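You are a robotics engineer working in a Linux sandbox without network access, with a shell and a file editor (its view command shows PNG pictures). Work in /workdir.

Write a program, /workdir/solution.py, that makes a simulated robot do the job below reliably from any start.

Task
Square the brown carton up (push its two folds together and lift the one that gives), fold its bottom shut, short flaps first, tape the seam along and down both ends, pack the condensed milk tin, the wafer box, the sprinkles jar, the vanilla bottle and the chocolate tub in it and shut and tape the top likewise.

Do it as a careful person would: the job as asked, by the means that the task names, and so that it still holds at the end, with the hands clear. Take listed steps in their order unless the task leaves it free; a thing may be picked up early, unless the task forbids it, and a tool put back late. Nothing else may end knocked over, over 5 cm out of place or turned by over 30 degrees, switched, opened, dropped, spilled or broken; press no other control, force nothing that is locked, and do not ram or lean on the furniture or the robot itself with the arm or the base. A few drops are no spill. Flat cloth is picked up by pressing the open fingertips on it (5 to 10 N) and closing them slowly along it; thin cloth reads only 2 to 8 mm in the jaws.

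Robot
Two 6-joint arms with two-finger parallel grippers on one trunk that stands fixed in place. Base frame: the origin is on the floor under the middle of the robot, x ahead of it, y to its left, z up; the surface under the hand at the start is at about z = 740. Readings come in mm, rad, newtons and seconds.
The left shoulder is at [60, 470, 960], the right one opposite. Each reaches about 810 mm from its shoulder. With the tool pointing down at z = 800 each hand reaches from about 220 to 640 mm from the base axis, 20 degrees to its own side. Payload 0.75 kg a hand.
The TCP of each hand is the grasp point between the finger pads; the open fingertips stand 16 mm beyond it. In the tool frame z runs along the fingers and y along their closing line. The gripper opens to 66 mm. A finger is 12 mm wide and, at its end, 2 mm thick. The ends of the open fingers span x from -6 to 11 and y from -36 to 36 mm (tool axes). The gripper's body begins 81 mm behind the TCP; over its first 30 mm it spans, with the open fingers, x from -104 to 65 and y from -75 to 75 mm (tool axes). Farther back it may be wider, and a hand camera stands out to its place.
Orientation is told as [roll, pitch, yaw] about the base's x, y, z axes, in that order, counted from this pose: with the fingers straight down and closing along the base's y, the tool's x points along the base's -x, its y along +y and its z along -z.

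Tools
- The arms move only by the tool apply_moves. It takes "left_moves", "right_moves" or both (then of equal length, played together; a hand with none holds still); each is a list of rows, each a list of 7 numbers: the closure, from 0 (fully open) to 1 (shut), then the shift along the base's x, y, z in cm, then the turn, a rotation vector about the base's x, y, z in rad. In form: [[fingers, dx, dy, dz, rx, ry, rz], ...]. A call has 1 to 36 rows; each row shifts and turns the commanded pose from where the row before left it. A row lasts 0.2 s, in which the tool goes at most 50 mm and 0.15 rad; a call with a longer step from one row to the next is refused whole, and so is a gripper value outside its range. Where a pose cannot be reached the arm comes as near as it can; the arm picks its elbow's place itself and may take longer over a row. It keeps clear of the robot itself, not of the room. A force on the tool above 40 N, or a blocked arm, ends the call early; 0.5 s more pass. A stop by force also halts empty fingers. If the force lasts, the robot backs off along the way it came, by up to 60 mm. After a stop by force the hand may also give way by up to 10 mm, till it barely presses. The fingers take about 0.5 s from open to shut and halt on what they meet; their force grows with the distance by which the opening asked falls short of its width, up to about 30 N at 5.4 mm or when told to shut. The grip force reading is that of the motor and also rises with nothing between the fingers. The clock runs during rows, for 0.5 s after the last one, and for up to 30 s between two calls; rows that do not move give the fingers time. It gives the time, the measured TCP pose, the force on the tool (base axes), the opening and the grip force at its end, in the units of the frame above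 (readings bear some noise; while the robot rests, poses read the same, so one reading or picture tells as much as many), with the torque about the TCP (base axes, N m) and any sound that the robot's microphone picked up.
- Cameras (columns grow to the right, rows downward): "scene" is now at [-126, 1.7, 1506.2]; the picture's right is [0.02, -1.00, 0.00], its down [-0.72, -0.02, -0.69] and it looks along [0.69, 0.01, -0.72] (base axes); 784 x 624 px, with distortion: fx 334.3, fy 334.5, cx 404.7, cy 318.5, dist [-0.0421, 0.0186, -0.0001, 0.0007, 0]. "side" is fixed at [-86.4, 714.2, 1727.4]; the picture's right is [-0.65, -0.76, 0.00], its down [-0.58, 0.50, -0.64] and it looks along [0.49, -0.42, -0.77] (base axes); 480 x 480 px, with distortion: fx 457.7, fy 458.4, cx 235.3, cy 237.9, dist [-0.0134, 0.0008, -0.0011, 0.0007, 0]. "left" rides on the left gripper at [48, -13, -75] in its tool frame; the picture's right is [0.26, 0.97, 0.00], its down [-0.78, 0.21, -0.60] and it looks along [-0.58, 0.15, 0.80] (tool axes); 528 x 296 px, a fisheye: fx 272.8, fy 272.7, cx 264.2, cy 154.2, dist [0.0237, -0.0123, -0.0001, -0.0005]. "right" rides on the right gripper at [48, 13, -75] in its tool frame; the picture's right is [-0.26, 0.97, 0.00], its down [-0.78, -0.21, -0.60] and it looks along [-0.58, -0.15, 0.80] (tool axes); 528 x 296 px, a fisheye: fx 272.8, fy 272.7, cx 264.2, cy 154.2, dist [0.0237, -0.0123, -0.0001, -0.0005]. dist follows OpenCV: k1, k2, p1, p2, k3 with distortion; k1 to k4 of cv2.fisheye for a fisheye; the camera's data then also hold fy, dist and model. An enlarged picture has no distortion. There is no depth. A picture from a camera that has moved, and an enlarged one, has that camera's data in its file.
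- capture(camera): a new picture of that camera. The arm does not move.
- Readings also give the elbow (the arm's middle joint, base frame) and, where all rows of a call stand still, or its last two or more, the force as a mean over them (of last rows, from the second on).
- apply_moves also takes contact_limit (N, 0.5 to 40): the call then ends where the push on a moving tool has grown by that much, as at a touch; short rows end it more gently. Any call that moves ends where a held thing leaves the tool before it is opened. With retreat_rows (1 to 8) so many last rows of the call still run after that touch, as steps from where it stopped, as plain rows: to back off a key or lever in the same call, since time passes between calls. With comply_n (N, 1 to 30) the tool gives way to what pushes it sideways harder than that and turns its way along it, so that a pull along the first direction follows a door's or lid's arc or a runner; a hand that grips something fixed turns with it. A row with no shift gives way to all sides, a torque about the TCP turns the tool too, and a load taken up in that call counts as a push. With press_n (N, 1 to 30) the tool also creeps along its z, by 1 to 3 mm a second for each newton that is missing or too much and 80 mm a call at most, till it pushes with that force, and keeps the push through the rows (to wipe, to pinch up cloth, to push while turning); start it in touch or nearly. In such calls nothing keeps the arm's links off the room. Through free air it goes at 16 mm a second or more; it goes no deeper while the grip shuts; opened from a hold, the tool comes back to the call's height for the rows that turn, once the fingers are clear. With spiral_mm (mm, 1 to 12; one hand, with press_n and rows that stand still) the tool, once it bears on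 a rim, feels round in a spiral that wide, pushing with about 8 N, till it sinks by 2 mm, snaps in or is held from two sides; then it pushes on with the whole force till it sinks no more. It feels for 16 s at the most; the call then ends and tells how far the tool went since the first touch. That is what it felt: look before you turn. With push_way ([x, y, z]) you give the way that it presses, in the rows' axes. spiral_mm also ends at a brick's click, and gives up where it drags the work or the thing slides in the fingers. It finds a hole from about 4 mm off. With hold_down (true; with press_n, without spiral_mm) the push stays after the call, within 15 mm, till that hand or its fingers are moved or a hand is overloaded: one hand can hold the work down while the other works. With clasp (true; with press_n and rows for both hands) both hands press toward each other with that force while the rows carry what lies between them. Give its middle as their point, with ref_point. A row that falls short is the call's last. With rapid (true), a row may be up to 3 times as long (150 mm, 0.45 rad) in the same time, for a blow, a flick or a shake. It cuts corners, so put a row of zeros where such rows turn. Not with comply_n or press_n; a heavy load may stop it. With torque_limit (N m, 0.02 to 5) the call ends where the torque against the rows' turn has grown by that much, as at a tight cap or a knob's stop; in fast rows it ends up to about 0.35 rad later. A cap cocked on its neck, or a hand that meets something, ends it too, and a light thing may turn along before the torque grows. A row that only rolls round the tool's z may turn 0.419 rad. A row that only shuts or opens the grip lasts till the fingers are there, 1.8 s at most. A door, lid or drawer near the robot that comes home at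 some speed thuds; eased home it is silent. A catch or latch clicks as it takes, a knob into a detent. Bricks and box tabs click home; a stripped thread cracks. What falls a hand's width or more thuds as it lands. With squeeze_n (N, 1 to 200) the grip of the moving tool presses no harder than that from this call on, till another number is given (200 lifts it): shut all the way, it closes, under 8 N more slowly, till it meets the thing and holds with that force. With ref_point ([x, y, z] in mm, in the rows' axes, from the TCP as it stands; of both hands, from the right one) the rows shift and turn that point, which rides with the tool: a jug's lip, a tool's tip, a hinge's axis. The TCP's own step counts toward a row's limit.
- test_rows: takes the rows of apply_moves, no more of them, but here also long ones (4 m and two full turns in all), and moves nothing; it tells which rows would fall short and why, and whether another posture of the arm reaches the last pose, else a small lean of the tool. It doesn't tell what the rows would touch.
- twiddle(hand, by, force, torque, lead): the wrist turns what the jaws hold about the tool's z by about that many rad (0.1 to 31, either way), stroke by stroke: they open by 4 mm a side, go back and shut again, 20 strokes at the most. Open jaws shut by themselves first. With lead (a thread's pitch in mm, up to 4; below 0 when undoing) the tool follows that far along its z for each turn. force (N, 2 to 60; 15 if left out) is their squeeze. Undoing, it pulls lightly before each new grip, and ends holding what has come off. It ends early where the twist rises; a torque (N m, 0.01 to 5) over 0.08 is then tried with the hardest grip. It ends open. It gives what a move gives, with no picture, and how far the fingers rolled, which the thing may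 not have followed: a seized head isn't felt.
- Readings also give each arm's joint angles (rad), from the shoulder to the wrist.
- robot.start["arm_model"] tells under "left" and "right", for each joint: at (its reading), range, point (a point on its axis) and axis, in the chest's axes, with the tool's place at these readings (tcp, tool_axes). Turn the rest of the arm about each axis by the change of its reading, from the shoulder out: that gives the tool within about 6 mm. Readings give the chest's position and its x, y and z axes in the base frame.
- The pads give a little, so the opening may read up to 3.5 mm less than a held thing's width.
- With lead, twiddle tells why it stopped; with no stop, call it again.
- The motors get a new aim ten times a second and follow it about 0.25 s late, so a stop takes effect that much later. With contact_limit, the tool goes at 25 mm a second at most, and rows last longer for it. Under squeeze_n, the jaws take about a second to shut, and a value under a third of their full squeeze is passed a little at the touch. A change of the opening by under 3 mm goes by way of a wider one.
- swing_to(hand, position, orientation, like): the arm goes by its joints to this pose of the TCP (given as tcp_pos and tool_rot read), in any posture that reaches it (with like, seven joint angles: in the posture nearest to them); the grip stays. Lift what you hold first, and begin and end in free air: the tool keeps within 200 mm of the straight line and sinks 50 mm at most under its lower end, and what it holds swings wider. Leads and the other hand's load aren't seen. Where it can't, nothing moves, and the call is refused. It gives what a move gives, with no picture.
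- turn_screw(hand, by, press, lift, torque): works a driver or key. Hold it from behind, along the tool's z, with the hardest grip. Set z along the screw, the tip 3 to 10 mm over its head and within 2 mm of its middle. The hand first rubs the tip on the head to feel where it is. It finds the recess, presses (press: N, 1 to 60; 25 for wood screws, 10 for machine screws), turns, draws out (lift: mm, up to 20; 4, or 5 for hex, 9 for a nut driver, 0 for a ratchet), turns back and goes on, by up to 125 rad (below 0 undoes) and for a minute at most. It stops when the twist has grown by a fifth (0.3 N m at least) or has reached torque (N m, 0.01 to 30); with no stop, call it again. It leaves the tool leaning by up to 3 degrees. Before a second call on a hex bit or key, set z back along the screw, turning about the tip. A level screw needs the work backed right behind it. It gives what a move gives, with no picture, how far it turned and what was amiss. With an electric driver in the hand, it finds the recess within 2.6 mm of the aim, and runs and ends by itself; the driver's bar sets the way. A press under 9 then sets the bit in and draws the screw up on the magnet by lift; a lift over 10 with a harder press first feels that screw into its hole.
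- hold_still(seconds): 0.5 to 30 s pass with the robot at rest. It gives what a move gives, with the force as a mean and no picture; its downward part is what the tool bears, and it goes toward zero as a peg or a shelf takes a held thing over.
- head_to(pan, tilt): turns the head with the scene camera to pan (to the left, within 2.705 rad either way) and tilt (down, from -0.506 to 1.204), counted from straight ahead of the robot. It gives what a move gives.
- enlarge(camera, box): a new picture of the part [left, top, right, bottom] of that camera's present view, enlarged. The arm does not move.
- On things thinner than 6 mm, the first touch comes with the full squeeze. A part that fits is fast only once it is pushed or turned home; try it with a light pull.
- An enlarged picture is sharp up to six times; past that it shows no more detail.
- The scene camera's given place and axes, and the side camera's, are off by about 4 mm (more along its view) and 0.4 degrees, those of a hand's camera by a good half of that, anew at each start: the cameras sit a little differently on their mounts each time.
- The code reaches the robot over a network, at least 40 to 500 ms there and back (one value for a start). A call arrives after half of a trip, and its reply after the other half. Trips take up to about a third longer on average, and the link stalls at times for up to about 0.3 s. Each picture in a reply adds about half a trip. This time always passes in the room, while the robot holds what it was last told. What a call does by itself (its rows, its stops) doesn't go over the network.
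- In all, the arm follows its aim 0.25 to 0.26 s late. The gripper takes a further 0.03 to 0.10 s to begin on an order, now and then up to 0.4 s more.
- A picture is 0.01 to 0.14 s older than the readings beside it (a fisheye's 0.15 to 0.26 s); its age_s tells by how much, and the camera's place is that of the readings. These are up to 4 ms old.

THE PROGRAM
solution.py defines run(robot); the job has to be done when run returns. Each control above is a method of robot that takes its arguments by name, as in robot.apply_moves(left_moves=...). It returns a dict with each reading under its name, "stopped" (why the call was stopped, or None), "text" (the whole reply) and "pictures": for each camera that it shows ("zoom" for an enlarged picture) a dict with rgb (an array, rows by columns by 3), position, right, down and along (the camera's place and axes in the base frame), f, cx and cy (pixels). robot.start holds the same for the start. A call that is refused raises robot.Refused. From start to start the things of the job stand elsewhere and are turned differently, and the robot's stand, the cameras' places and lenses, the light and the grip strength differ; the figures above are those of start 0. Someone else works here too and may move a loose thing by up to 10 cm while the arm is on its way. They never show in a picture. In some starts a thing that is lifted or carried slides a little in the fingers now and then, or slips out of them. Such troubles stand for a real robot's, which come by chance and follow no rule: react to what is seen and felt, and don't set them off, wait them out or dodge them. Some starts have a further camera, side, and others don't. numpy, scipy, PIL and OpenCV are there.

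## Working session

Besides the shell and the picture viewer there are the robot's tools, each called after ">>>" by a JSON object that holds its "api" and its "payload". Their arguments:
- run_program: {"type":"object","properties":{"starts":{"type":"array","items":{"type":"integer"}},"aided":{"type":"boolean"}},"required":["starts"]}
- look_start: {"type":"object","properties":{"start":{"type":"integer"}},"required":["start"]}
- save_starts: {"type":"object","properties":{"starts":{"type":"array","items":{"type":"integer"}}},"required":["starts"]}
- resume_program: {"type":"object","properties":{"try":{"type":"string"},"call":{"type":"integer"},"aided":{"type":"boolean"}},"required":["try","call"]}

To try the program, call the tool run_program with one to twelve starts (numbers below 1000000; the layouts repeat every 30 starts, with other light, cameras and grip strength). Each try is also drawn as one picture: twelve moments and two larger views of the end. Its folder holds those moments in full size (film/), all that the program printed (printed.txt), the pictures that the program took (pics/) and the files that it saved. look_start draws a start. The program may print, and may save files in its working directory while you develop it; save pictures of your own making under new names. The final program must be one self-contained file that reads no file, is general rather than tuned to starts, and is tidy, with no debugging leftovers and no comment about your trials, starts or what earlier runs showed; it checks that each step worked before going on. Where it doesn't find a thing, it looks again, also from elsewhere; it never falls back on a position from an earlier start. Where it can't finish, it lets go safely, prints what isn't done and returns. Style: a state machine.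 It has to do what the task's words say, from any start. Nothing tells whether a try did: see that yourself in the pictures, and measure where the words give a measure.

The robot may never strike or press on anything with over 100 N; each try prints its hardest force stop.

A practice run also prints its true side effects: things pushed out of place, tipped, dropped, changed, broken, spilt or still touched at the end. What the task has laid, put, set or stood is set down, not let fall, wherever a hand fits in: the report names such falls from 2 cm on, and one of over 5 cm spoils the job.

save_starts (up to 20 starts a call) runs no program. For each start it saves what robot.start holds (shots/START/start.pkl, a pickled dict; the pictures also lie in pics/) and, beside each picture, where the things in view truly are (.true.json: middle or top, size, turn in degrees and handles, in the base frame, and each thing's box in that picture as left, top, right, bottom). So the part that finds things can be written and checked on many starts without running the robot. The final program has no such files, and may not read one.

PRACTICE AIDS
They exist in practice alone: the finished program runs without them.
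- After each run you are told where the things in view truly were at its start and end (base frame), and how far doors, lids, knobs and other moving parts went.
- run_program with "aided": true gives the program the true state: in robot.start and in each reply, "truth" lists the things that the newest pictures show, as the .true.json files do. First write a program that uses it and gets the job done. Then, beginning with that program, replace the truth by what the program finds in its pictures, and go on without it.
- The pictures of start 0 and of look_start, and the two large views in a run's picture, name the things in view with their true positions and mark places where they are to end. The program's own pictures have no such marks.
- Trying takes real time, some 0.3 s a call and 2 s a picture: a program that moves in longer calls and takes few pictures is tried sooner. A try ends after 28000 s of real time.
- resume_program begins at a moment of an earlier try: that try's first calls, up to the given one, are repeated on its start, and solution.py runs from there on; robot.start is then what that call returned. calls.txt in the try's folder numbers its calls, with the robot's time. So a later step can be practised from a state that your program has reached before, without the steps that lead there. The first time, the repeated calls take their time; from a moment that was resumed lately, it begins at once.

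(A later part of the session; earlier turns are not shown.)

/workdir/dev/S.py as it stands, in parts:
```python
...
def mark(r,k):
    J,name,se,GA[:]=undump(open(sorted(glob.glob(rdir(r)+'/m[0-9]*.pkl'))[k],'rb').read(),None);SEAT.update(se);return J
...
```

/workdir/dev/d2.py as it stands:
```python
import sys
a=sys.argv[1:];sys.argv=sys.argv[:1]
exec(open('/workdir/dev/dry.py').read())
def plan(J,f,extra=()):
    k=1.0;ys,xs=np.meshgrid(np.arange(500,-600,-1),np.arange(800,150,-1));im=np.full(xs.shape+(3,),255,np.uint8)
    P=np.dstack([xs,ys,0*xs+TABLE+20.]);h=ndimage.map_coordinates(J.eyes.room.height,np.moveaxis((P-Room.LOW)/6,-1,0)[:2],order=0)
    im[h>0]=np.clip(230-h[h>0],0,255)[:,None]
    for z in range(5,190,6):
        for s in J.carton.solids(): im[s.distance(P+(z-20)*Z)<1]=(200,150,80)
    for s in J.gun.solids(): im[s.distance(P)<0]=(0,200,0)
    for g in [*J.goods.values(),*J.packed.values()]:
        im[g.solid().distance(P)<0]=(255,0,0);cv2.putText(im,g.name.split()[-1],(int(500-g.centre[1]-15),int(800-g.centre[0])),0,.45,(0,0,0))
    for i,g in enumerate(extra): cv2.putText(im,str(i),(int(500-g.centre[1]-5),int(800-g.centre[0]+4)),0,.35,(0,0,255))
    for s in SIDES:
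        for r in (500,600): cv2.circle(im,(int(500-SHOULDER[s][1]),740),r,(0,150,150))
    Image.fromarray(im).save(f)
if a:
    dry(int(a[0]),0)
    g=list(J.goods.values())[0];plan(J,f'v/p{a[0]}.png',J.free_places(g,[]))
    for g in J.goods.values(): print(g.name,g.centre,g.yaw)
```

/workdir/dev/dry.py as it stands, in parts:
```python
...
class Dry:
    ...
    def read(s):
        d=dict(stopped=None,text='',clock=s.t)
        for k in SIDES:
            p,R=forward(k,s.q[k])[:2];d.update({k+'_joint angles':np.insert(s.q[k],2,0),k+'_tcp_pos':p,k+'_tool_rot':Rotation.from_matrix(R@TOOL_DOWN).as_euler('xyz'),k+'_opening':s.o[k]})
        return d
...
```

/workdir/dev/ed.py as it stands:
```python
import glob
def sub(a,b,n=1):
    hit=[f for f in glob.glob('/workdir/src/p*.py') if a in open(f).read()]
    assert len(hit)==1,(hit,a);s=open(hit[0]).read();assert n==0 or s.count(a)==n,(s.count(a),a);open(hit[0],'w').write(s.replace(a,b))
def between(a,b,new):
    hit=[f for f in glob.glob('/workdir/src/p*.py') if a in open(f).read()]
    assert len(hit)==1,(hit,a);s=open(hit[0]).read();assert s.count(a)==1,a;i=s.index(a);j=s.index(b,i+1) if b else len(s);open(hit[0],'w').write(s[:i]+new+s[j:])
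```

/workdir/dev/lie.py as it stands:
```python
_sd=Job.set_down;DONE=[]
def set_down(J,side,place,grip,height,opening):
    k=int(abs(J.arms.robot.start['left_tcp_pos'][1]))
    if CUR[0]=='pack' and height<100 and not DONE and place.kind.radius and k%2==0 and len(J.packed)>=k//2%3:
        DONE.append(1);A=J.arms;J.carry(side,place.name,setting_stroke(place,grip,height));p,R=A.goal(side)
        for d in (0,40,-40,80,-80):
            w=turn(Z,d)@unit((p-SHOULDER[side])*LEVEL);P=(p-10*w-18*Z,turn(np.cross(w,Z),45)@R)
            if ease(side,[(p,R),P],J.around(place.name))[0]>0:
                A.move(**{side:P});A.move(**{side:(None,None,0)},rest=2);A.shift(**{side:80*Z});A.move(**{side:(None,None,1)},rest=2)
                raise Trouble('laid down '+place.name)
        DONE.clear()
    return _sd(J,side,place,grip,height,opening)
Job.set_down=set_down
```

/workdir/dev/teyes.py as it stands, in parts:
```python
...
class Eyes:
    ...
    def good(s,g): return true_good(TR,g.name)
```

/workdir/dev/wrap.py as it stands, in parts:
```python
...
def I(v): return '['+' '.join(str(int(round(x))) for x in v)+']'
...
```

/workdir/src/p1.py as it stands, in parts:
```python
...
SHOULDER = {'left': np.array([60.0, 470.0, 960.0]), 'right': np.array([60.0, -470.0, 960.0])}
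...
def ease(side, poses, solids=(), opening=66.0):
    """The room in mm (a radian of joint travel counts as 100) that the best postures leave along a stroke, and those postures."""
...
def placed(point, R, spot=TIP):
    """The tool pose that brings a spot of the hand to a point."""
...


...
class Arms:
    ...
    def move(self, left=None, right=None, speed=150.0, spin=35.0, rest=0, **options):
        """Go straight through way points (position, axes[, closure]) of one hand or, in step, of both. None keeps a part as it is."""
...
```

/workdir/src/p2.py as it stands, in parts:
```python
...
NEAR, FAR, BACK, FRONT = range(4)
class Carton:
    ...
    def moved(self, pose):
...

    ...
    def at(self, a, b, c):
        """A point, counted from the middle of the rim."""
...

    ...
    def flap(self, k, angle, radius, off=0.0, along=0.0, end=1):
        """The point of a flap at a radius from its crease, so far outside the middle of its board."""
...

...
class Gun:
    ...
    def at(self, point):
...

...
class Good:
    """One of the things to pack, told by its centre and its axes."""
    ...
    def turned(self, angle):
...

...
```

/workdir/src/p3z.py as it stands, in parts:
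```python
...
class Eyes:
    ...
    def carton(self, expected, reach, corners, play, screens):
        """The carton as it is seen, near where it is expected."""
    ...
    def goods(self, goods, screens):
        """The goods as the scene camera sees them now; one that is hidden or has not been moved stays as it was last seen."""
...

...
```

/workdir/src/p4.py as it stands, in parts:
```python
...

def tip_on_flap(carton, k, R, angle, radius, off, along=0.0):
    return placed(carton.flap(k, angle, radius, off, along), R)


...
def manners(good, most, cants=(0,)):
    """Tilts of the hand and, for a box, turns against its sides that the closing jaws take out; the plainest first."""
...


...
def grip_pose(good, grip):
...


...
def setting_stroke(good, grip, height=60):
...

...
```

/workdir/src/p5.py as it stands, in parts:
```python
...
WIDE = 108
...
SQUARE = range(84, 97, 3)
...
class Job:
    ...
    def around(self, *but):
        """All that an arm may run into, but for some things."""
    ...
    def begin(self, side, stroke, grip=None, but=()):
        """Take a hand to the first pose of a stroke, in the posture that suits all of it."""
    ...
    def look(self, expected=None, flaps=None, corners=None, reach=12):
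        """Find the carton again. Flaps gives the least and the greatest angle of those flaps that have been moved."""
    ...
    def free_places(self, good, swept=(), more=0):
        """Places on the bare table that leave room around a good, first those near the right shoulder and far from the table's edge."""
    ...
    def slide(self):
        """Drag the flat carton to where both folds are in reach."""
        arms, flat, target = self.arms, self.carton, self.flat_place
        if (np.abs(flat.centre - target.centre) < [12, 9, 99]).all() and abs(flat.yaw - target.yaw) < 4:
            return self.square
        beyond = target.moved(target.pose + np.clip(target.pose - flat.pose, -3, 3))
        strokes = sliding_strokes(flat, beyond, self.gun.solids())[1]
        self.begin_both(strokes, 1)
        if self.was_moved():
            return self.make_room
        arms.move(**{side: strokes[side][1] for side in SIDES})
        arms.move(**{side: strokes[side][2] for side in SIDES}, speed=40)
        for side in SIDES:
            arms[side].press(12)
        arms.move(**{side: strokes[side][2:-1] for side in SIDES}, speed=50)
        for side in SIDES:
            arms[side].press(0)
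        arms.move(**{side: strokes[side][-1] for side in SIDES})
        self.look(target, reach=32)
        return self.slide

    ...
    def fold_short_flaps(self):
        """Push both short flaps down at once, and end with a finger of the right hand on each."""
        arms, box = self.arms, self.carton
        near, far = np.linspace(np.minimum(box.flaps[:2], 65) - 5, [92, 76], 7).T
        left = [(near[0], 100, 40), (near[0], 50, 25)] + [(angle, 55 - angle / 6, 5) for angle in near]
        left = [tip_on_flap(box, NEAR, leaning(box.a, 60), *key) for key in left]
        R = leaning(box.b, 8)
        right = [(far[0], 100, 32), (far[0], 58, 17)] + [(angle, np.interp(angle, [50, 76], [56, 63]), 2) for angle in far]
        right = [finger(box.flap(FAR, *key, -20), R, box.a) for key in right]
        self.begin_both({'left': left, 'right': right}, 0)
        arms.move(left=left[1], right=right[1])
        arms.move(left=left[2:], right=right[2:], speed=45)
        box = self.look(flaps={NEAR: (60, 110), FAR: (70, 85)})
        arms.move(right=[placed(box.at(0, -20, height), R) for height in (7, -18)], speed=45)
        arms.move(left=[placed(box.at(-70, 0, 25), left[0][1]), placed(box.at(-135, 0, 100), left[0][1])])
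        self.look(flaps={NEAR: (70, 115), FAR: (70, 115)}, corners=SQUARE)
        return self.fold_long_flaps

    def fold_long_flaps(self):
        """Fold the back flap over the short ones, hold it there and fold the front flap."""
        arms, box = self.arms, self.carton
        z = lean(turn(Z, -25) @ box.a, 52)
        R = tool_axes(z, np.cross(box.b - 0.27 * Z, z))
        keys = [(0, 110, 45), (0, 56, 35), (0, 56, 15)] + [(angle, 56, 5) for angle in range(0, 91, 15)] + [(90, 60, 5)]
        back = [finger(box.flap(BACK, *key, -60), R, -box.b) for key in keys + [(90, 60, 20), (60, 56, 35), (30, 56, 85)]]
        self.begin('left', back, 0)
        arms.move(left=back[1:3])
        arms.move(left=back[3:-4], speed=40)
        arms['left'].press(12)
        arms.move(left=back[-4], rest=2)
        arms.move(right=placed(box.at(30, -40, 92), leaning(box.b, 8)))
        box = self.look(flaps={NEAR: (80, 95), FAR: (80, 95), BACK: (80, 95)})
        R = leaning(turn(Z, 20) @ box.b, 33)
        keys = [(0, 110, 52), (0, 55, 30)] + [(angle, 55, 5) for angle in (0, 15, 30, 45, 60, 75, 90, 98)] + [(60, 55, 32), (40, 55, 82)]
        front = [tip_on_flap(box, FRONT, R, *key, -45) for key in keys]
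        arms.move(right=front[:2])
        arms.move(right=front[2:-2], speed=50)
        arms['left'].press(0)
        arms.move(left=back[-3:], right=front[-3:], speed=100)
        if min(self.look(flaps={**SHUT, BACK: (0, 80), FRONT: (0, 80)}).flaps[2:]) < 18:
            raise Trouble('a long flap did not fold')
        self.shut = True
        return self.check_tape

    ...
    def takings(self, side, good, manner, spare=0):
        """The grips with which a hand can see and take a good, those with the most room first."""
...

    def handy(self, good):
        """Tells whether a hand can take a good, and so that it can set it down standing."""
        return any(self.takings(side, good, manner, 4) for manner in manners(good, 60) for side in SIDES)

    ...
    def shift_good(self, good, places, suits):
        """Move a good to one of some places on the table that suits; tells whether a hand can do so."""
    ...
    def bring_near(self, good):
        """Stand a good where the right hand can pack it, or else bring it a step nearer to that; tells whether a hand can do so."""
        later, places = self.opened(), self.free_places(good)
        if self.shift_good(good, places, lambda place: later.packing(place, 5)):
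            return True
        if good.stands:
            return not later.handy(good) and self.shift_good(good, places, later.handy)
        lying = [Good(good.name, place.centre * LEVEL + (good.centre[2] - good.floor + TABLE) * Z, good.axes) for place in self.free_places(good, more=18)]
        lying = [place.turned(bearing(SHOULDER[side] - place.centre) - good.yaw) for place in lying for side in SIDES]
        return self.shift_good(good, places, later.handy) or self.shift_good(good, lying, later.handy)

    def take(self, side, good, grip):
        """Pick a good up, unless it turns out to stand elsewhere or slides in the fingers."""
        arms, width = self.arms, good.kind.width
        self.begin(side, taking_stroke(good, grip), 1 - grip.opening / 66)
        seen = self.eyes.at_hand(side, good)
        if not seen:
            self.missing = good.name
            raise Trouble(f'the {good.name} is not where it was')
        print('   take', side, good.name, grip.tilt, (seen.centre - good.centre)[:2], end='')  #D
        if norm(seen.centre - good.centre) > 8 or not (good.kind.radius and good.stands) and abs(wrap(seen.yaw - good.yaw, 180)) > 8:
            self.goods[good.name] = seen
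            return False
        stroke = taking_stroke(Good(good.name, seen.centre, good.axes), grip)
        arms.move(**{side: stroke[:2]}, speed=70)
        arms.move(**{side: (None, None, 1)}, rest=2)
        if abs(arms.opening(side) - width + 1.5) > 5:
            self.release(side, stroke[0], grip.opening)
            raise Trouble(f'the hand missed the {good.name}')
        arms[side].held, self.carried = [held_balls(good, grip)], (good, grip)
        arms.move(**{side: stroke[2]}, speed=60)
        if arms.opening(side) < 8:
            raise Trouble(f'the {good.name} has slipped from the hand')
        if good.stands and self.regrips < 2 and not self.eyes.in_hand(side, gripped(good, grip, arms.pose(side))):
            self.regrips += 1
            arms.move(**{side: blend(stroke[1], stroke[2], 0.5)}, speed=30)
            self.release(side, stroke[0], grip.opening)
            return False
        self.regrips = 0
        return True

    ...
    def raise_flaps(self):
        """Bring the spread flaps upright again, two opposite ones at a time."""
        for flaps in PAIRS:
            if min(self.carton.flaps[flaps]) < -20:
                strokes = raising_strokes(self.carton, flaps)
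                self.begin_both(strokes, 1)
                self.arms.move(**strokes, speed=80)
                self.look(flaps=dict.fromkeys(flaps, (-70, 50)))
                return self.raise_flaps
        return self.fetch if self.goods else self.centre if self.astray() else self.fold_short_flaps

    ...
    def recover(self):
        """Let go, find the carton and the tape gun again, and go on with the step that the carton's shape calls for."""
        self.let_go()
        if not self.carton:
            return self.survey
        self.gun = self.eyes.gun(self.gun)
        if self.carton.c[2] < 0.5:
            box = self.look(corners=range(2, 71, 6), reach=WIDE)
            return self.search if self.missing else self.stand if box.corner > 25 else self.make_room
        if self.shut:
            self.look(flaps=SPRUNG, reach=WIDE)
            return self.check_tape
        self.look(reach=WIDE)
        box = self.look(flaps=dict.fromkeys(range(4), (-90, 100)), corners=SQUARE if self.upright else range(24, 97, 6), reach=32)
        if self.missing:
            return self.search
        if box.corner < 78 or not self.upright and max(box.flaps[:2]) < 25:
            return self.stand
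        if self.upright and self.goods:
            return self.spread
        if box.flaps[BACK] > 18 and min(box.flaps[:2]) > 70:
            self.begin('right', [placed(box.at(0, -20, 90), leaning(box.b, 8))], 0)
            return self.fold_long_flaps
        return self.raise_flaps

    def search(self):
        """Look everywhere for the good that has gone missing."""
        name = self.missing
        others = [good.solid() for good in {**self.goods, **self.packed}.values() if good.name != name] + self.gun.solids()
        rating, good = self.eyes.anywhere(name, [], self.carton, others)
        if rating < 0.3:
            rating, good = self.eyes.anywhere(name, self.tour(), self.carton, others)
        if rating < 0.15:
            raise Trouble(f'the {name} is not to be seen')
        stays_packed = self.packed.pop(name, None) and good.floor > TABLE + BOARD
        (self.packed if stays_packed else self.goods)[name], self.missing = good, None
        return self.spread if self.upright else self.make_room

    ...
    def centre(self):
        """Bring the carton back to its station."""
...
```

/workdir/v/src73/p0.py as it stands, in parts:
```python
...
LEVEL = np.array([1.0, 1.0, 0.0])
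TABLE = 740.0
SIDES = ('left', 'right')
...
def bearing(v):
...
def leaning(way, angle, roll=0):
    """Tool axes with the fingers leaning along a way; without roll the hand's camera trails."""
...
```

```bash
cd /workdir && cat > dev/t1.py <<'E'
exec(open('/workdir/dev/d2.py').read())
J=mark('74_43',40);g=J.goods['chocolate tub'];P=J.free_places(g);plan(J,'v/a.png',P)
for J.leeway in (6,1,-6):
  for m in manners(g,90):
    T=J.takings('left',g,m)
    if T: print(J.leeway,m,[(I(gr.axes[:,0]*10),I(grip_pose(g,gr)[1][:,2]*10),round(max(ease('left',setting_stroke(p.turned(a),gr),J.around(g.name),gr.opening)[0] for p in P[:12] for a in range(0,360,20)),1)) for gr in T[:3]])
E
python3 dev/t1.py
```

```text
6 (68, 0, 0) [('[4 0 9]', '[2 3 -9]', np.float64(-29.1)), ('[4 1 9]', '[4 2 -9]', np.float64(-36.6)), ('[4 -1 9]', '[0 4 -9]', np.float64(-36.6))]
6 (79, 0, 0) [('[2 0 10]', '[1 2 -10]', np.float64(-50.9)), ('[-2 0 -10]', '[3 0 -9]', np.float64(-20.5)), ('[2 0 10]', '[3 0 -9]', np.float64(-45.1))]
6 (60, 0, 0) [('[5 0 9]', '[3 4 -9]', np.float64(-21.0)), ('[5 1 9]', '[5 3 -8]', np.float64(-16.3)), ('[5 -1 9]', '[1 5 -8]', np.float64(-18.9))]
6 (90, 0, 0) [('[0 0 -10]', '[0 0 -10]', np.float64(-35.0)), ('[0 0 10]', '[0 0 -10]', np.float64(-59.0)), ('[0 0 10]', '[-2 1 -10]', np.float64(-50.8))]
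1 (68, 0, 0) [('[4 0 9]', '[2 3 -9]', np.float64(-29.1)), ('[4 1 9]', '[4 2 -9]', np.float64(-36.6)), ('[4 -1 9]', '[0 4 -9]', np.float64(-36.6))]
1 (79, 0, 0) [('[2 0 10]', '[1 2 -10]', np.float64(-50.9)), ('[-2 0 -10]', '[3 0 -9]', np.float64(-20.5)), ('[2 0 10]', '[3 0 -9]', np.float64(-45.1))]
1 (60, 0, 0) [('[5 0 9]', '[3 4 -9]', np.float64(-21.0)), ('[5 1 9]', '[5 3 -8]', np.float64(-16.3)), ('[5 -1 9]', '[1 5 -8]', np.float64(-18.9))]
1 (90, 0, 0) [('[0 0 -10]', '[0 0 -10]', np.float64(-35.0)), ('[0 0 10]', '[0 0 -10]', np.float64(-59.0)), ('[0 0 10]', '[-2 1 -10]', np.float64(-50.8))]
-6 (68, 0, 0) [('[4 0 9]', '[2 3 -9]', np.float64(-29.1)), ('[4 1 9]', '[4 2 -9]', np.float64(-36.6)), ('[4 -1 9]', '[0 4 -9]', np.float64(-36.6))]
-6 (79, 0, 0) [('[2 0 10]', '[1 2 -10]', np.float64(-50.9)), ('[-2 0 -10]', '[3 0 -9]', np.float64(-20.5)), ('[2 0 10]', '[3 0 -9]', np.float64(-45.1))]
-6 (60, 0, 0) [('[5 0 9]', '[3 4 -9]', np.float64(-21.0)), ('[5 1 9]', '[5 3 -8]', np.float64(-16.3)), ('[5 -1 9]', '[1 5 -8]', np.float64(-18.9))]
-6 (90, 0, 0) [('[0 0 -10]', '[0 0 -10]', np.float64(-35.0)), ('[0 0 10]', '[0 0 -10]', np.float64(-59.0)), ('[0 0 10]', '[-2 1 -10]', np.float64(-50.8))]
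-6 (50, 0, 0) [('[-6 -3 -8]', '[7 3 -7]', np.float64(19.2)), ('[6 0 8]', '[3 5 -8]', np.float64(5.5)), ('[6 3 8]', '[7 3 -7]', np.float64(5.5))]
```

View /workdir/v/a.png

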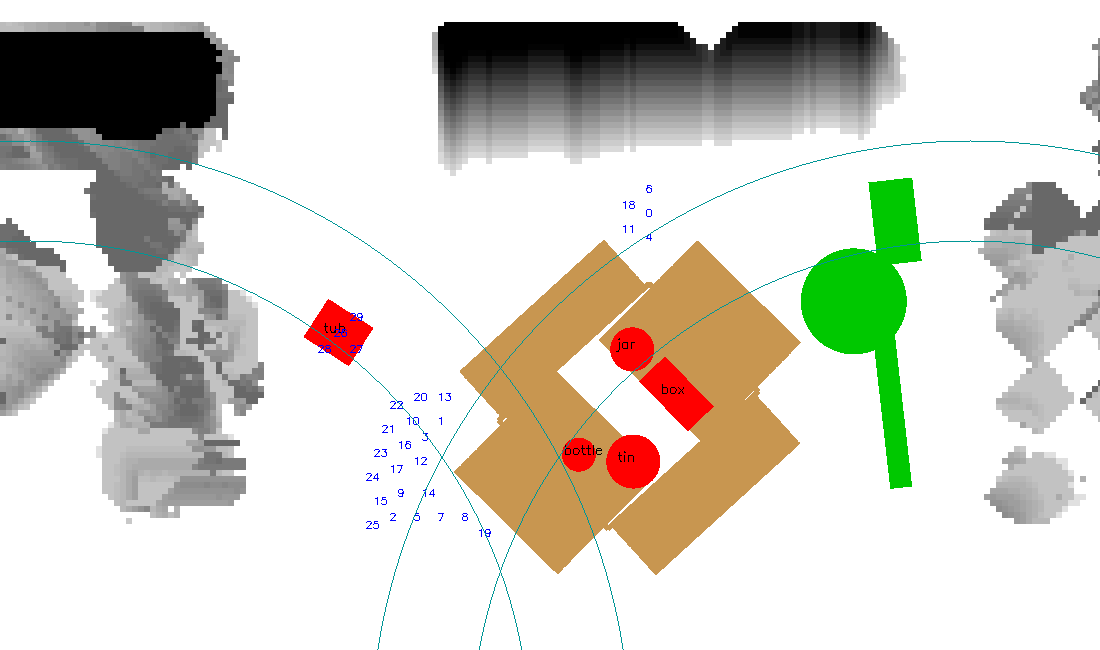

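```bash
cd /workdir && python3 - <<'E'
exec(open('dev/ed.py').read())
sub("""        self.look(target, reach=32)
        return self.slide""","""        self.look(flat.moved((flat.pose + 3 * target.pose) / 4), reach=WIDE)
        return self.slide""")
sub("""    def handy(self, good):""","""    def handy(self, good, spare=4):""")
sub("self.takings(side, good, manner, 4) for manner in manners(good, 60)","self.takings(side, good, manner, spare) for manner in manners(good, 60 if good.stands else 50)")
between("        if good.stands:\n            return not later.handy(good)","    def take(",'''        if good.stands:
            return not later.handy(good, 0) and self.shift_good(good, places, later.handy)
        lying = [Good(good.name, place.centre * LEVEL + (good.centre[2] - good.floor + TABLE) * Z, good.axes) for place in self.free_places(good, more=18)]
        lying = [place.turned(bearing(SHOULDER[side] - place.centre) - good.yaw) for place in lying for side in SIDES]
        return self.shift_good(good, places, later.handy) or not later.handy(good, 0) and self.shift_good(good, lying, later.handy)

''')
sub("""        arms.move(right=[placed(box.at(0, -20, height), R) for height in (7, -18)], speed=45)
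""","""        arms.move(right=spanning_stroke(box)[1:], speed=45)
""")
sub("""def tip_on_flap(""",'''def spanning_stroke(carton):
    """The way of the open right hand down onto both short flaps, its camera staying clear of the front flap."""
    return [placed(carton.at(0, -27, height), leaning(carton.b, -2)) for height in (100, 7, -21)]


def tip_on_flap(''')
sub("""BACK: (0, 80), FRONT: (0, 80)}).flaps""","""BACK: (0, 80), FRONT: (0, 80)}, reach=24).flaps""")
between("        box = self.look(flaps=dict.fromkeys(range(4), (-90, 100))","    def search(",'''        spans = {k: (40 - 15 * (k >= BACK), 100) if angle > 40 else (-90, 15) if angle < -40 else (-20 - 70 * self.upright, 100)
                 for k, angle in enumerate(self.carton.flaps)}
        box = self.look(flaps=spans, corners=SQUARE if self.upright else range(24, 97, 6), reach=32)
        if self.missing:
            return self.search
        if box.corner < 78 or not self.upright and max(box.flaps[:2]) < 25:
            return self.stand
        if self.upright and self.goods:
            return self.spread
        self.shut = min(box.flaps) > 25
        if box.flaps[BACK] > 30 and min(box.flaps[:2]) > 40 and not self.shut:
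            self.begin('right', spanning_stroke(box), 0)
            self.arms.move(right=spanning_stroke(box), speed=60)
            return self.fold_long_flaps
        return self.check_tape if self.shut else self.raise_flaps

''')
sub("return self.fetch if self.goods else","return self.fetch if self.goods and self.upright else")
E
sed -n '/^def leaning/,/^def /p;/^def lean(/,/^def /p' src/p0.py; sed -n '/^def fit_carton/,/^def [a-z]/p' src/p3b.py; python3 dev/dry.py 8 | grep -E 'fold_';  python3 dev/dry.py 13 | grep -E 'fold_[sl][ho]'; timeout 250 python3 dev/d3.py 74_43:38 74_43:40
```

```text
def lean(way, angle):
    """The direction that points down, leaning by an angle along a level way."""
    return unit(way * LEVEL) * sin(angle) - Z * cos(angle)


def tool_axes(z, x):
def leaning(way, angle, roll=0):
    """Tool axes with the fingers leaning along a way; without roll the hand's camera trails."""
    return tool_axes(lean(way, angle), lean(way, angle - 90)) @ turn(Z, roll)


def blend(a, b, t):
def fit_carton(sights, carton, reach, corners, play):
    """The rating and the carton that suits the pictures best: within a reach, with one of some corners, each flap within its play."""
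    def shapes(carton, boards):
        edges, numbers, solids = board_edges(carton)
        edges = edges[np.isin(numbers, boards)]
        local = (edges - [carton.centre * LEVEL + TABLE * Z, 0 * Z]) @ turn(Z, carton.yaw)
        return [local[sight.shows(edges[:, 0], solids)] for sight in sights]

    def rate(found, poses, reach):
        return sum((len(shape) * (sight.match(shape, poses, reach) - 0.08) for sight, shape in zip(sights, found) if len(shape)), np.zeros(len(poses)))

    def shifted(carton, boards, reach):
        found, step = shapes(carton, boards), min(reach / 2, 4) if reach < 50 else 6
        span = np.arange(-reach, reach + 1, step)
        poses = carton.pose + grid(span, span, span[abs(span) < 8 * step] / 2)
        rating, pose = climb(lambda poses, reach: rate(found, poses, reach), poses[rate([shape[::3] for shape in found], poses, step).argmax()], step / 2, 0.5)
        return rating, carton.moved(pose)

    def bent(carton, k, angles, reach):
        choices = [carton.folded({k: angle}) for angle in angles]
        return max(choices, key=lambda one: rate(shapes(one, [4 + k]), one.pose[None], reach)[0] - 0.05 * abs(one.flaps[k] - carton.flaps[k]))

    sure = [k for k in range(12) if not 4 <= k < 8 or play[k - 4] < 12]
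    carton = max((shifted(carton.sheared(corner), sure, reach) for corner in corners), key=lambda choice: choice[0])[1]
    for k in np.flatnonzero(play):
        carton = bent(carton, k, carton.flaps[k] + np.arange(-play[k], play[k] + 1, 2.5), 1.5)
    corners = [corner for corner in carton.corner + np.arange(-3, 3.1, 1.5) if min(corners) <= corner <= max(corners)]
    rating, carton = max((shifted(carton.sheared(corner), range(12), 3) for corner in corners), key=lambda choice: choice[0])
    return 0.08 + rating / max(sum(map(len, shapes(carton, range(12)))), 1), carton


def shows_tape(sight, line, across):
 fold_first_flap t122 cpu0 (hands9@245:17/22)
 fold_second_flap t134 cpu0 ()
 fold_short_flaps t144 cpu0 ()
 fold_long_flaps t164 cpu0 ()
 fold_short_flaps t600 cpu0 (lim6@73:1/24)
 fold_long_flaps t621 cpu0 ()
 fold_short_flaps t171 cpu0 ()
 fold_long_flaps t191 cpu0 ()
 fold_short_flaps t602 cpu0 (lim8@73:0/8)
 fold_long_flaps t623 cpu0 ()
74_43:38 l-tub50 r-tub10 cpu10
74_43:40 l-tub90 l-tub50 r-tub10 cpu12
```

```bash
cd /workdir && python3 - <<'E'
exec(open('dev/ed.py').read())
sub("""        if box.flaps[BACK] > 30 and min(box.flaps[:2]) > 40 and not self.shut:
            self.begin('right', spanning_stroke(box), 0)
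            self.arms.move(right=spanning_stroke(box), speed=60)
            return self.fold_long_flaps
""","")
sub("""        arms, box = self.arms, self.carton
        near, far =""","""        arms, box = self.arms, self.carton
        if box.flaps[BACK] > 35 and min(box.flaps[:2]) > 35:
            self.begin('right', spanning_stroke(box), 0)
            arms.move(right=spanning_stroke(box), speed=60)
            return self.fold_long_flaps
        near, far =""")
E
dev/mk "SNAP=('finish',)@lie.py"
```

```text
(no output)
```

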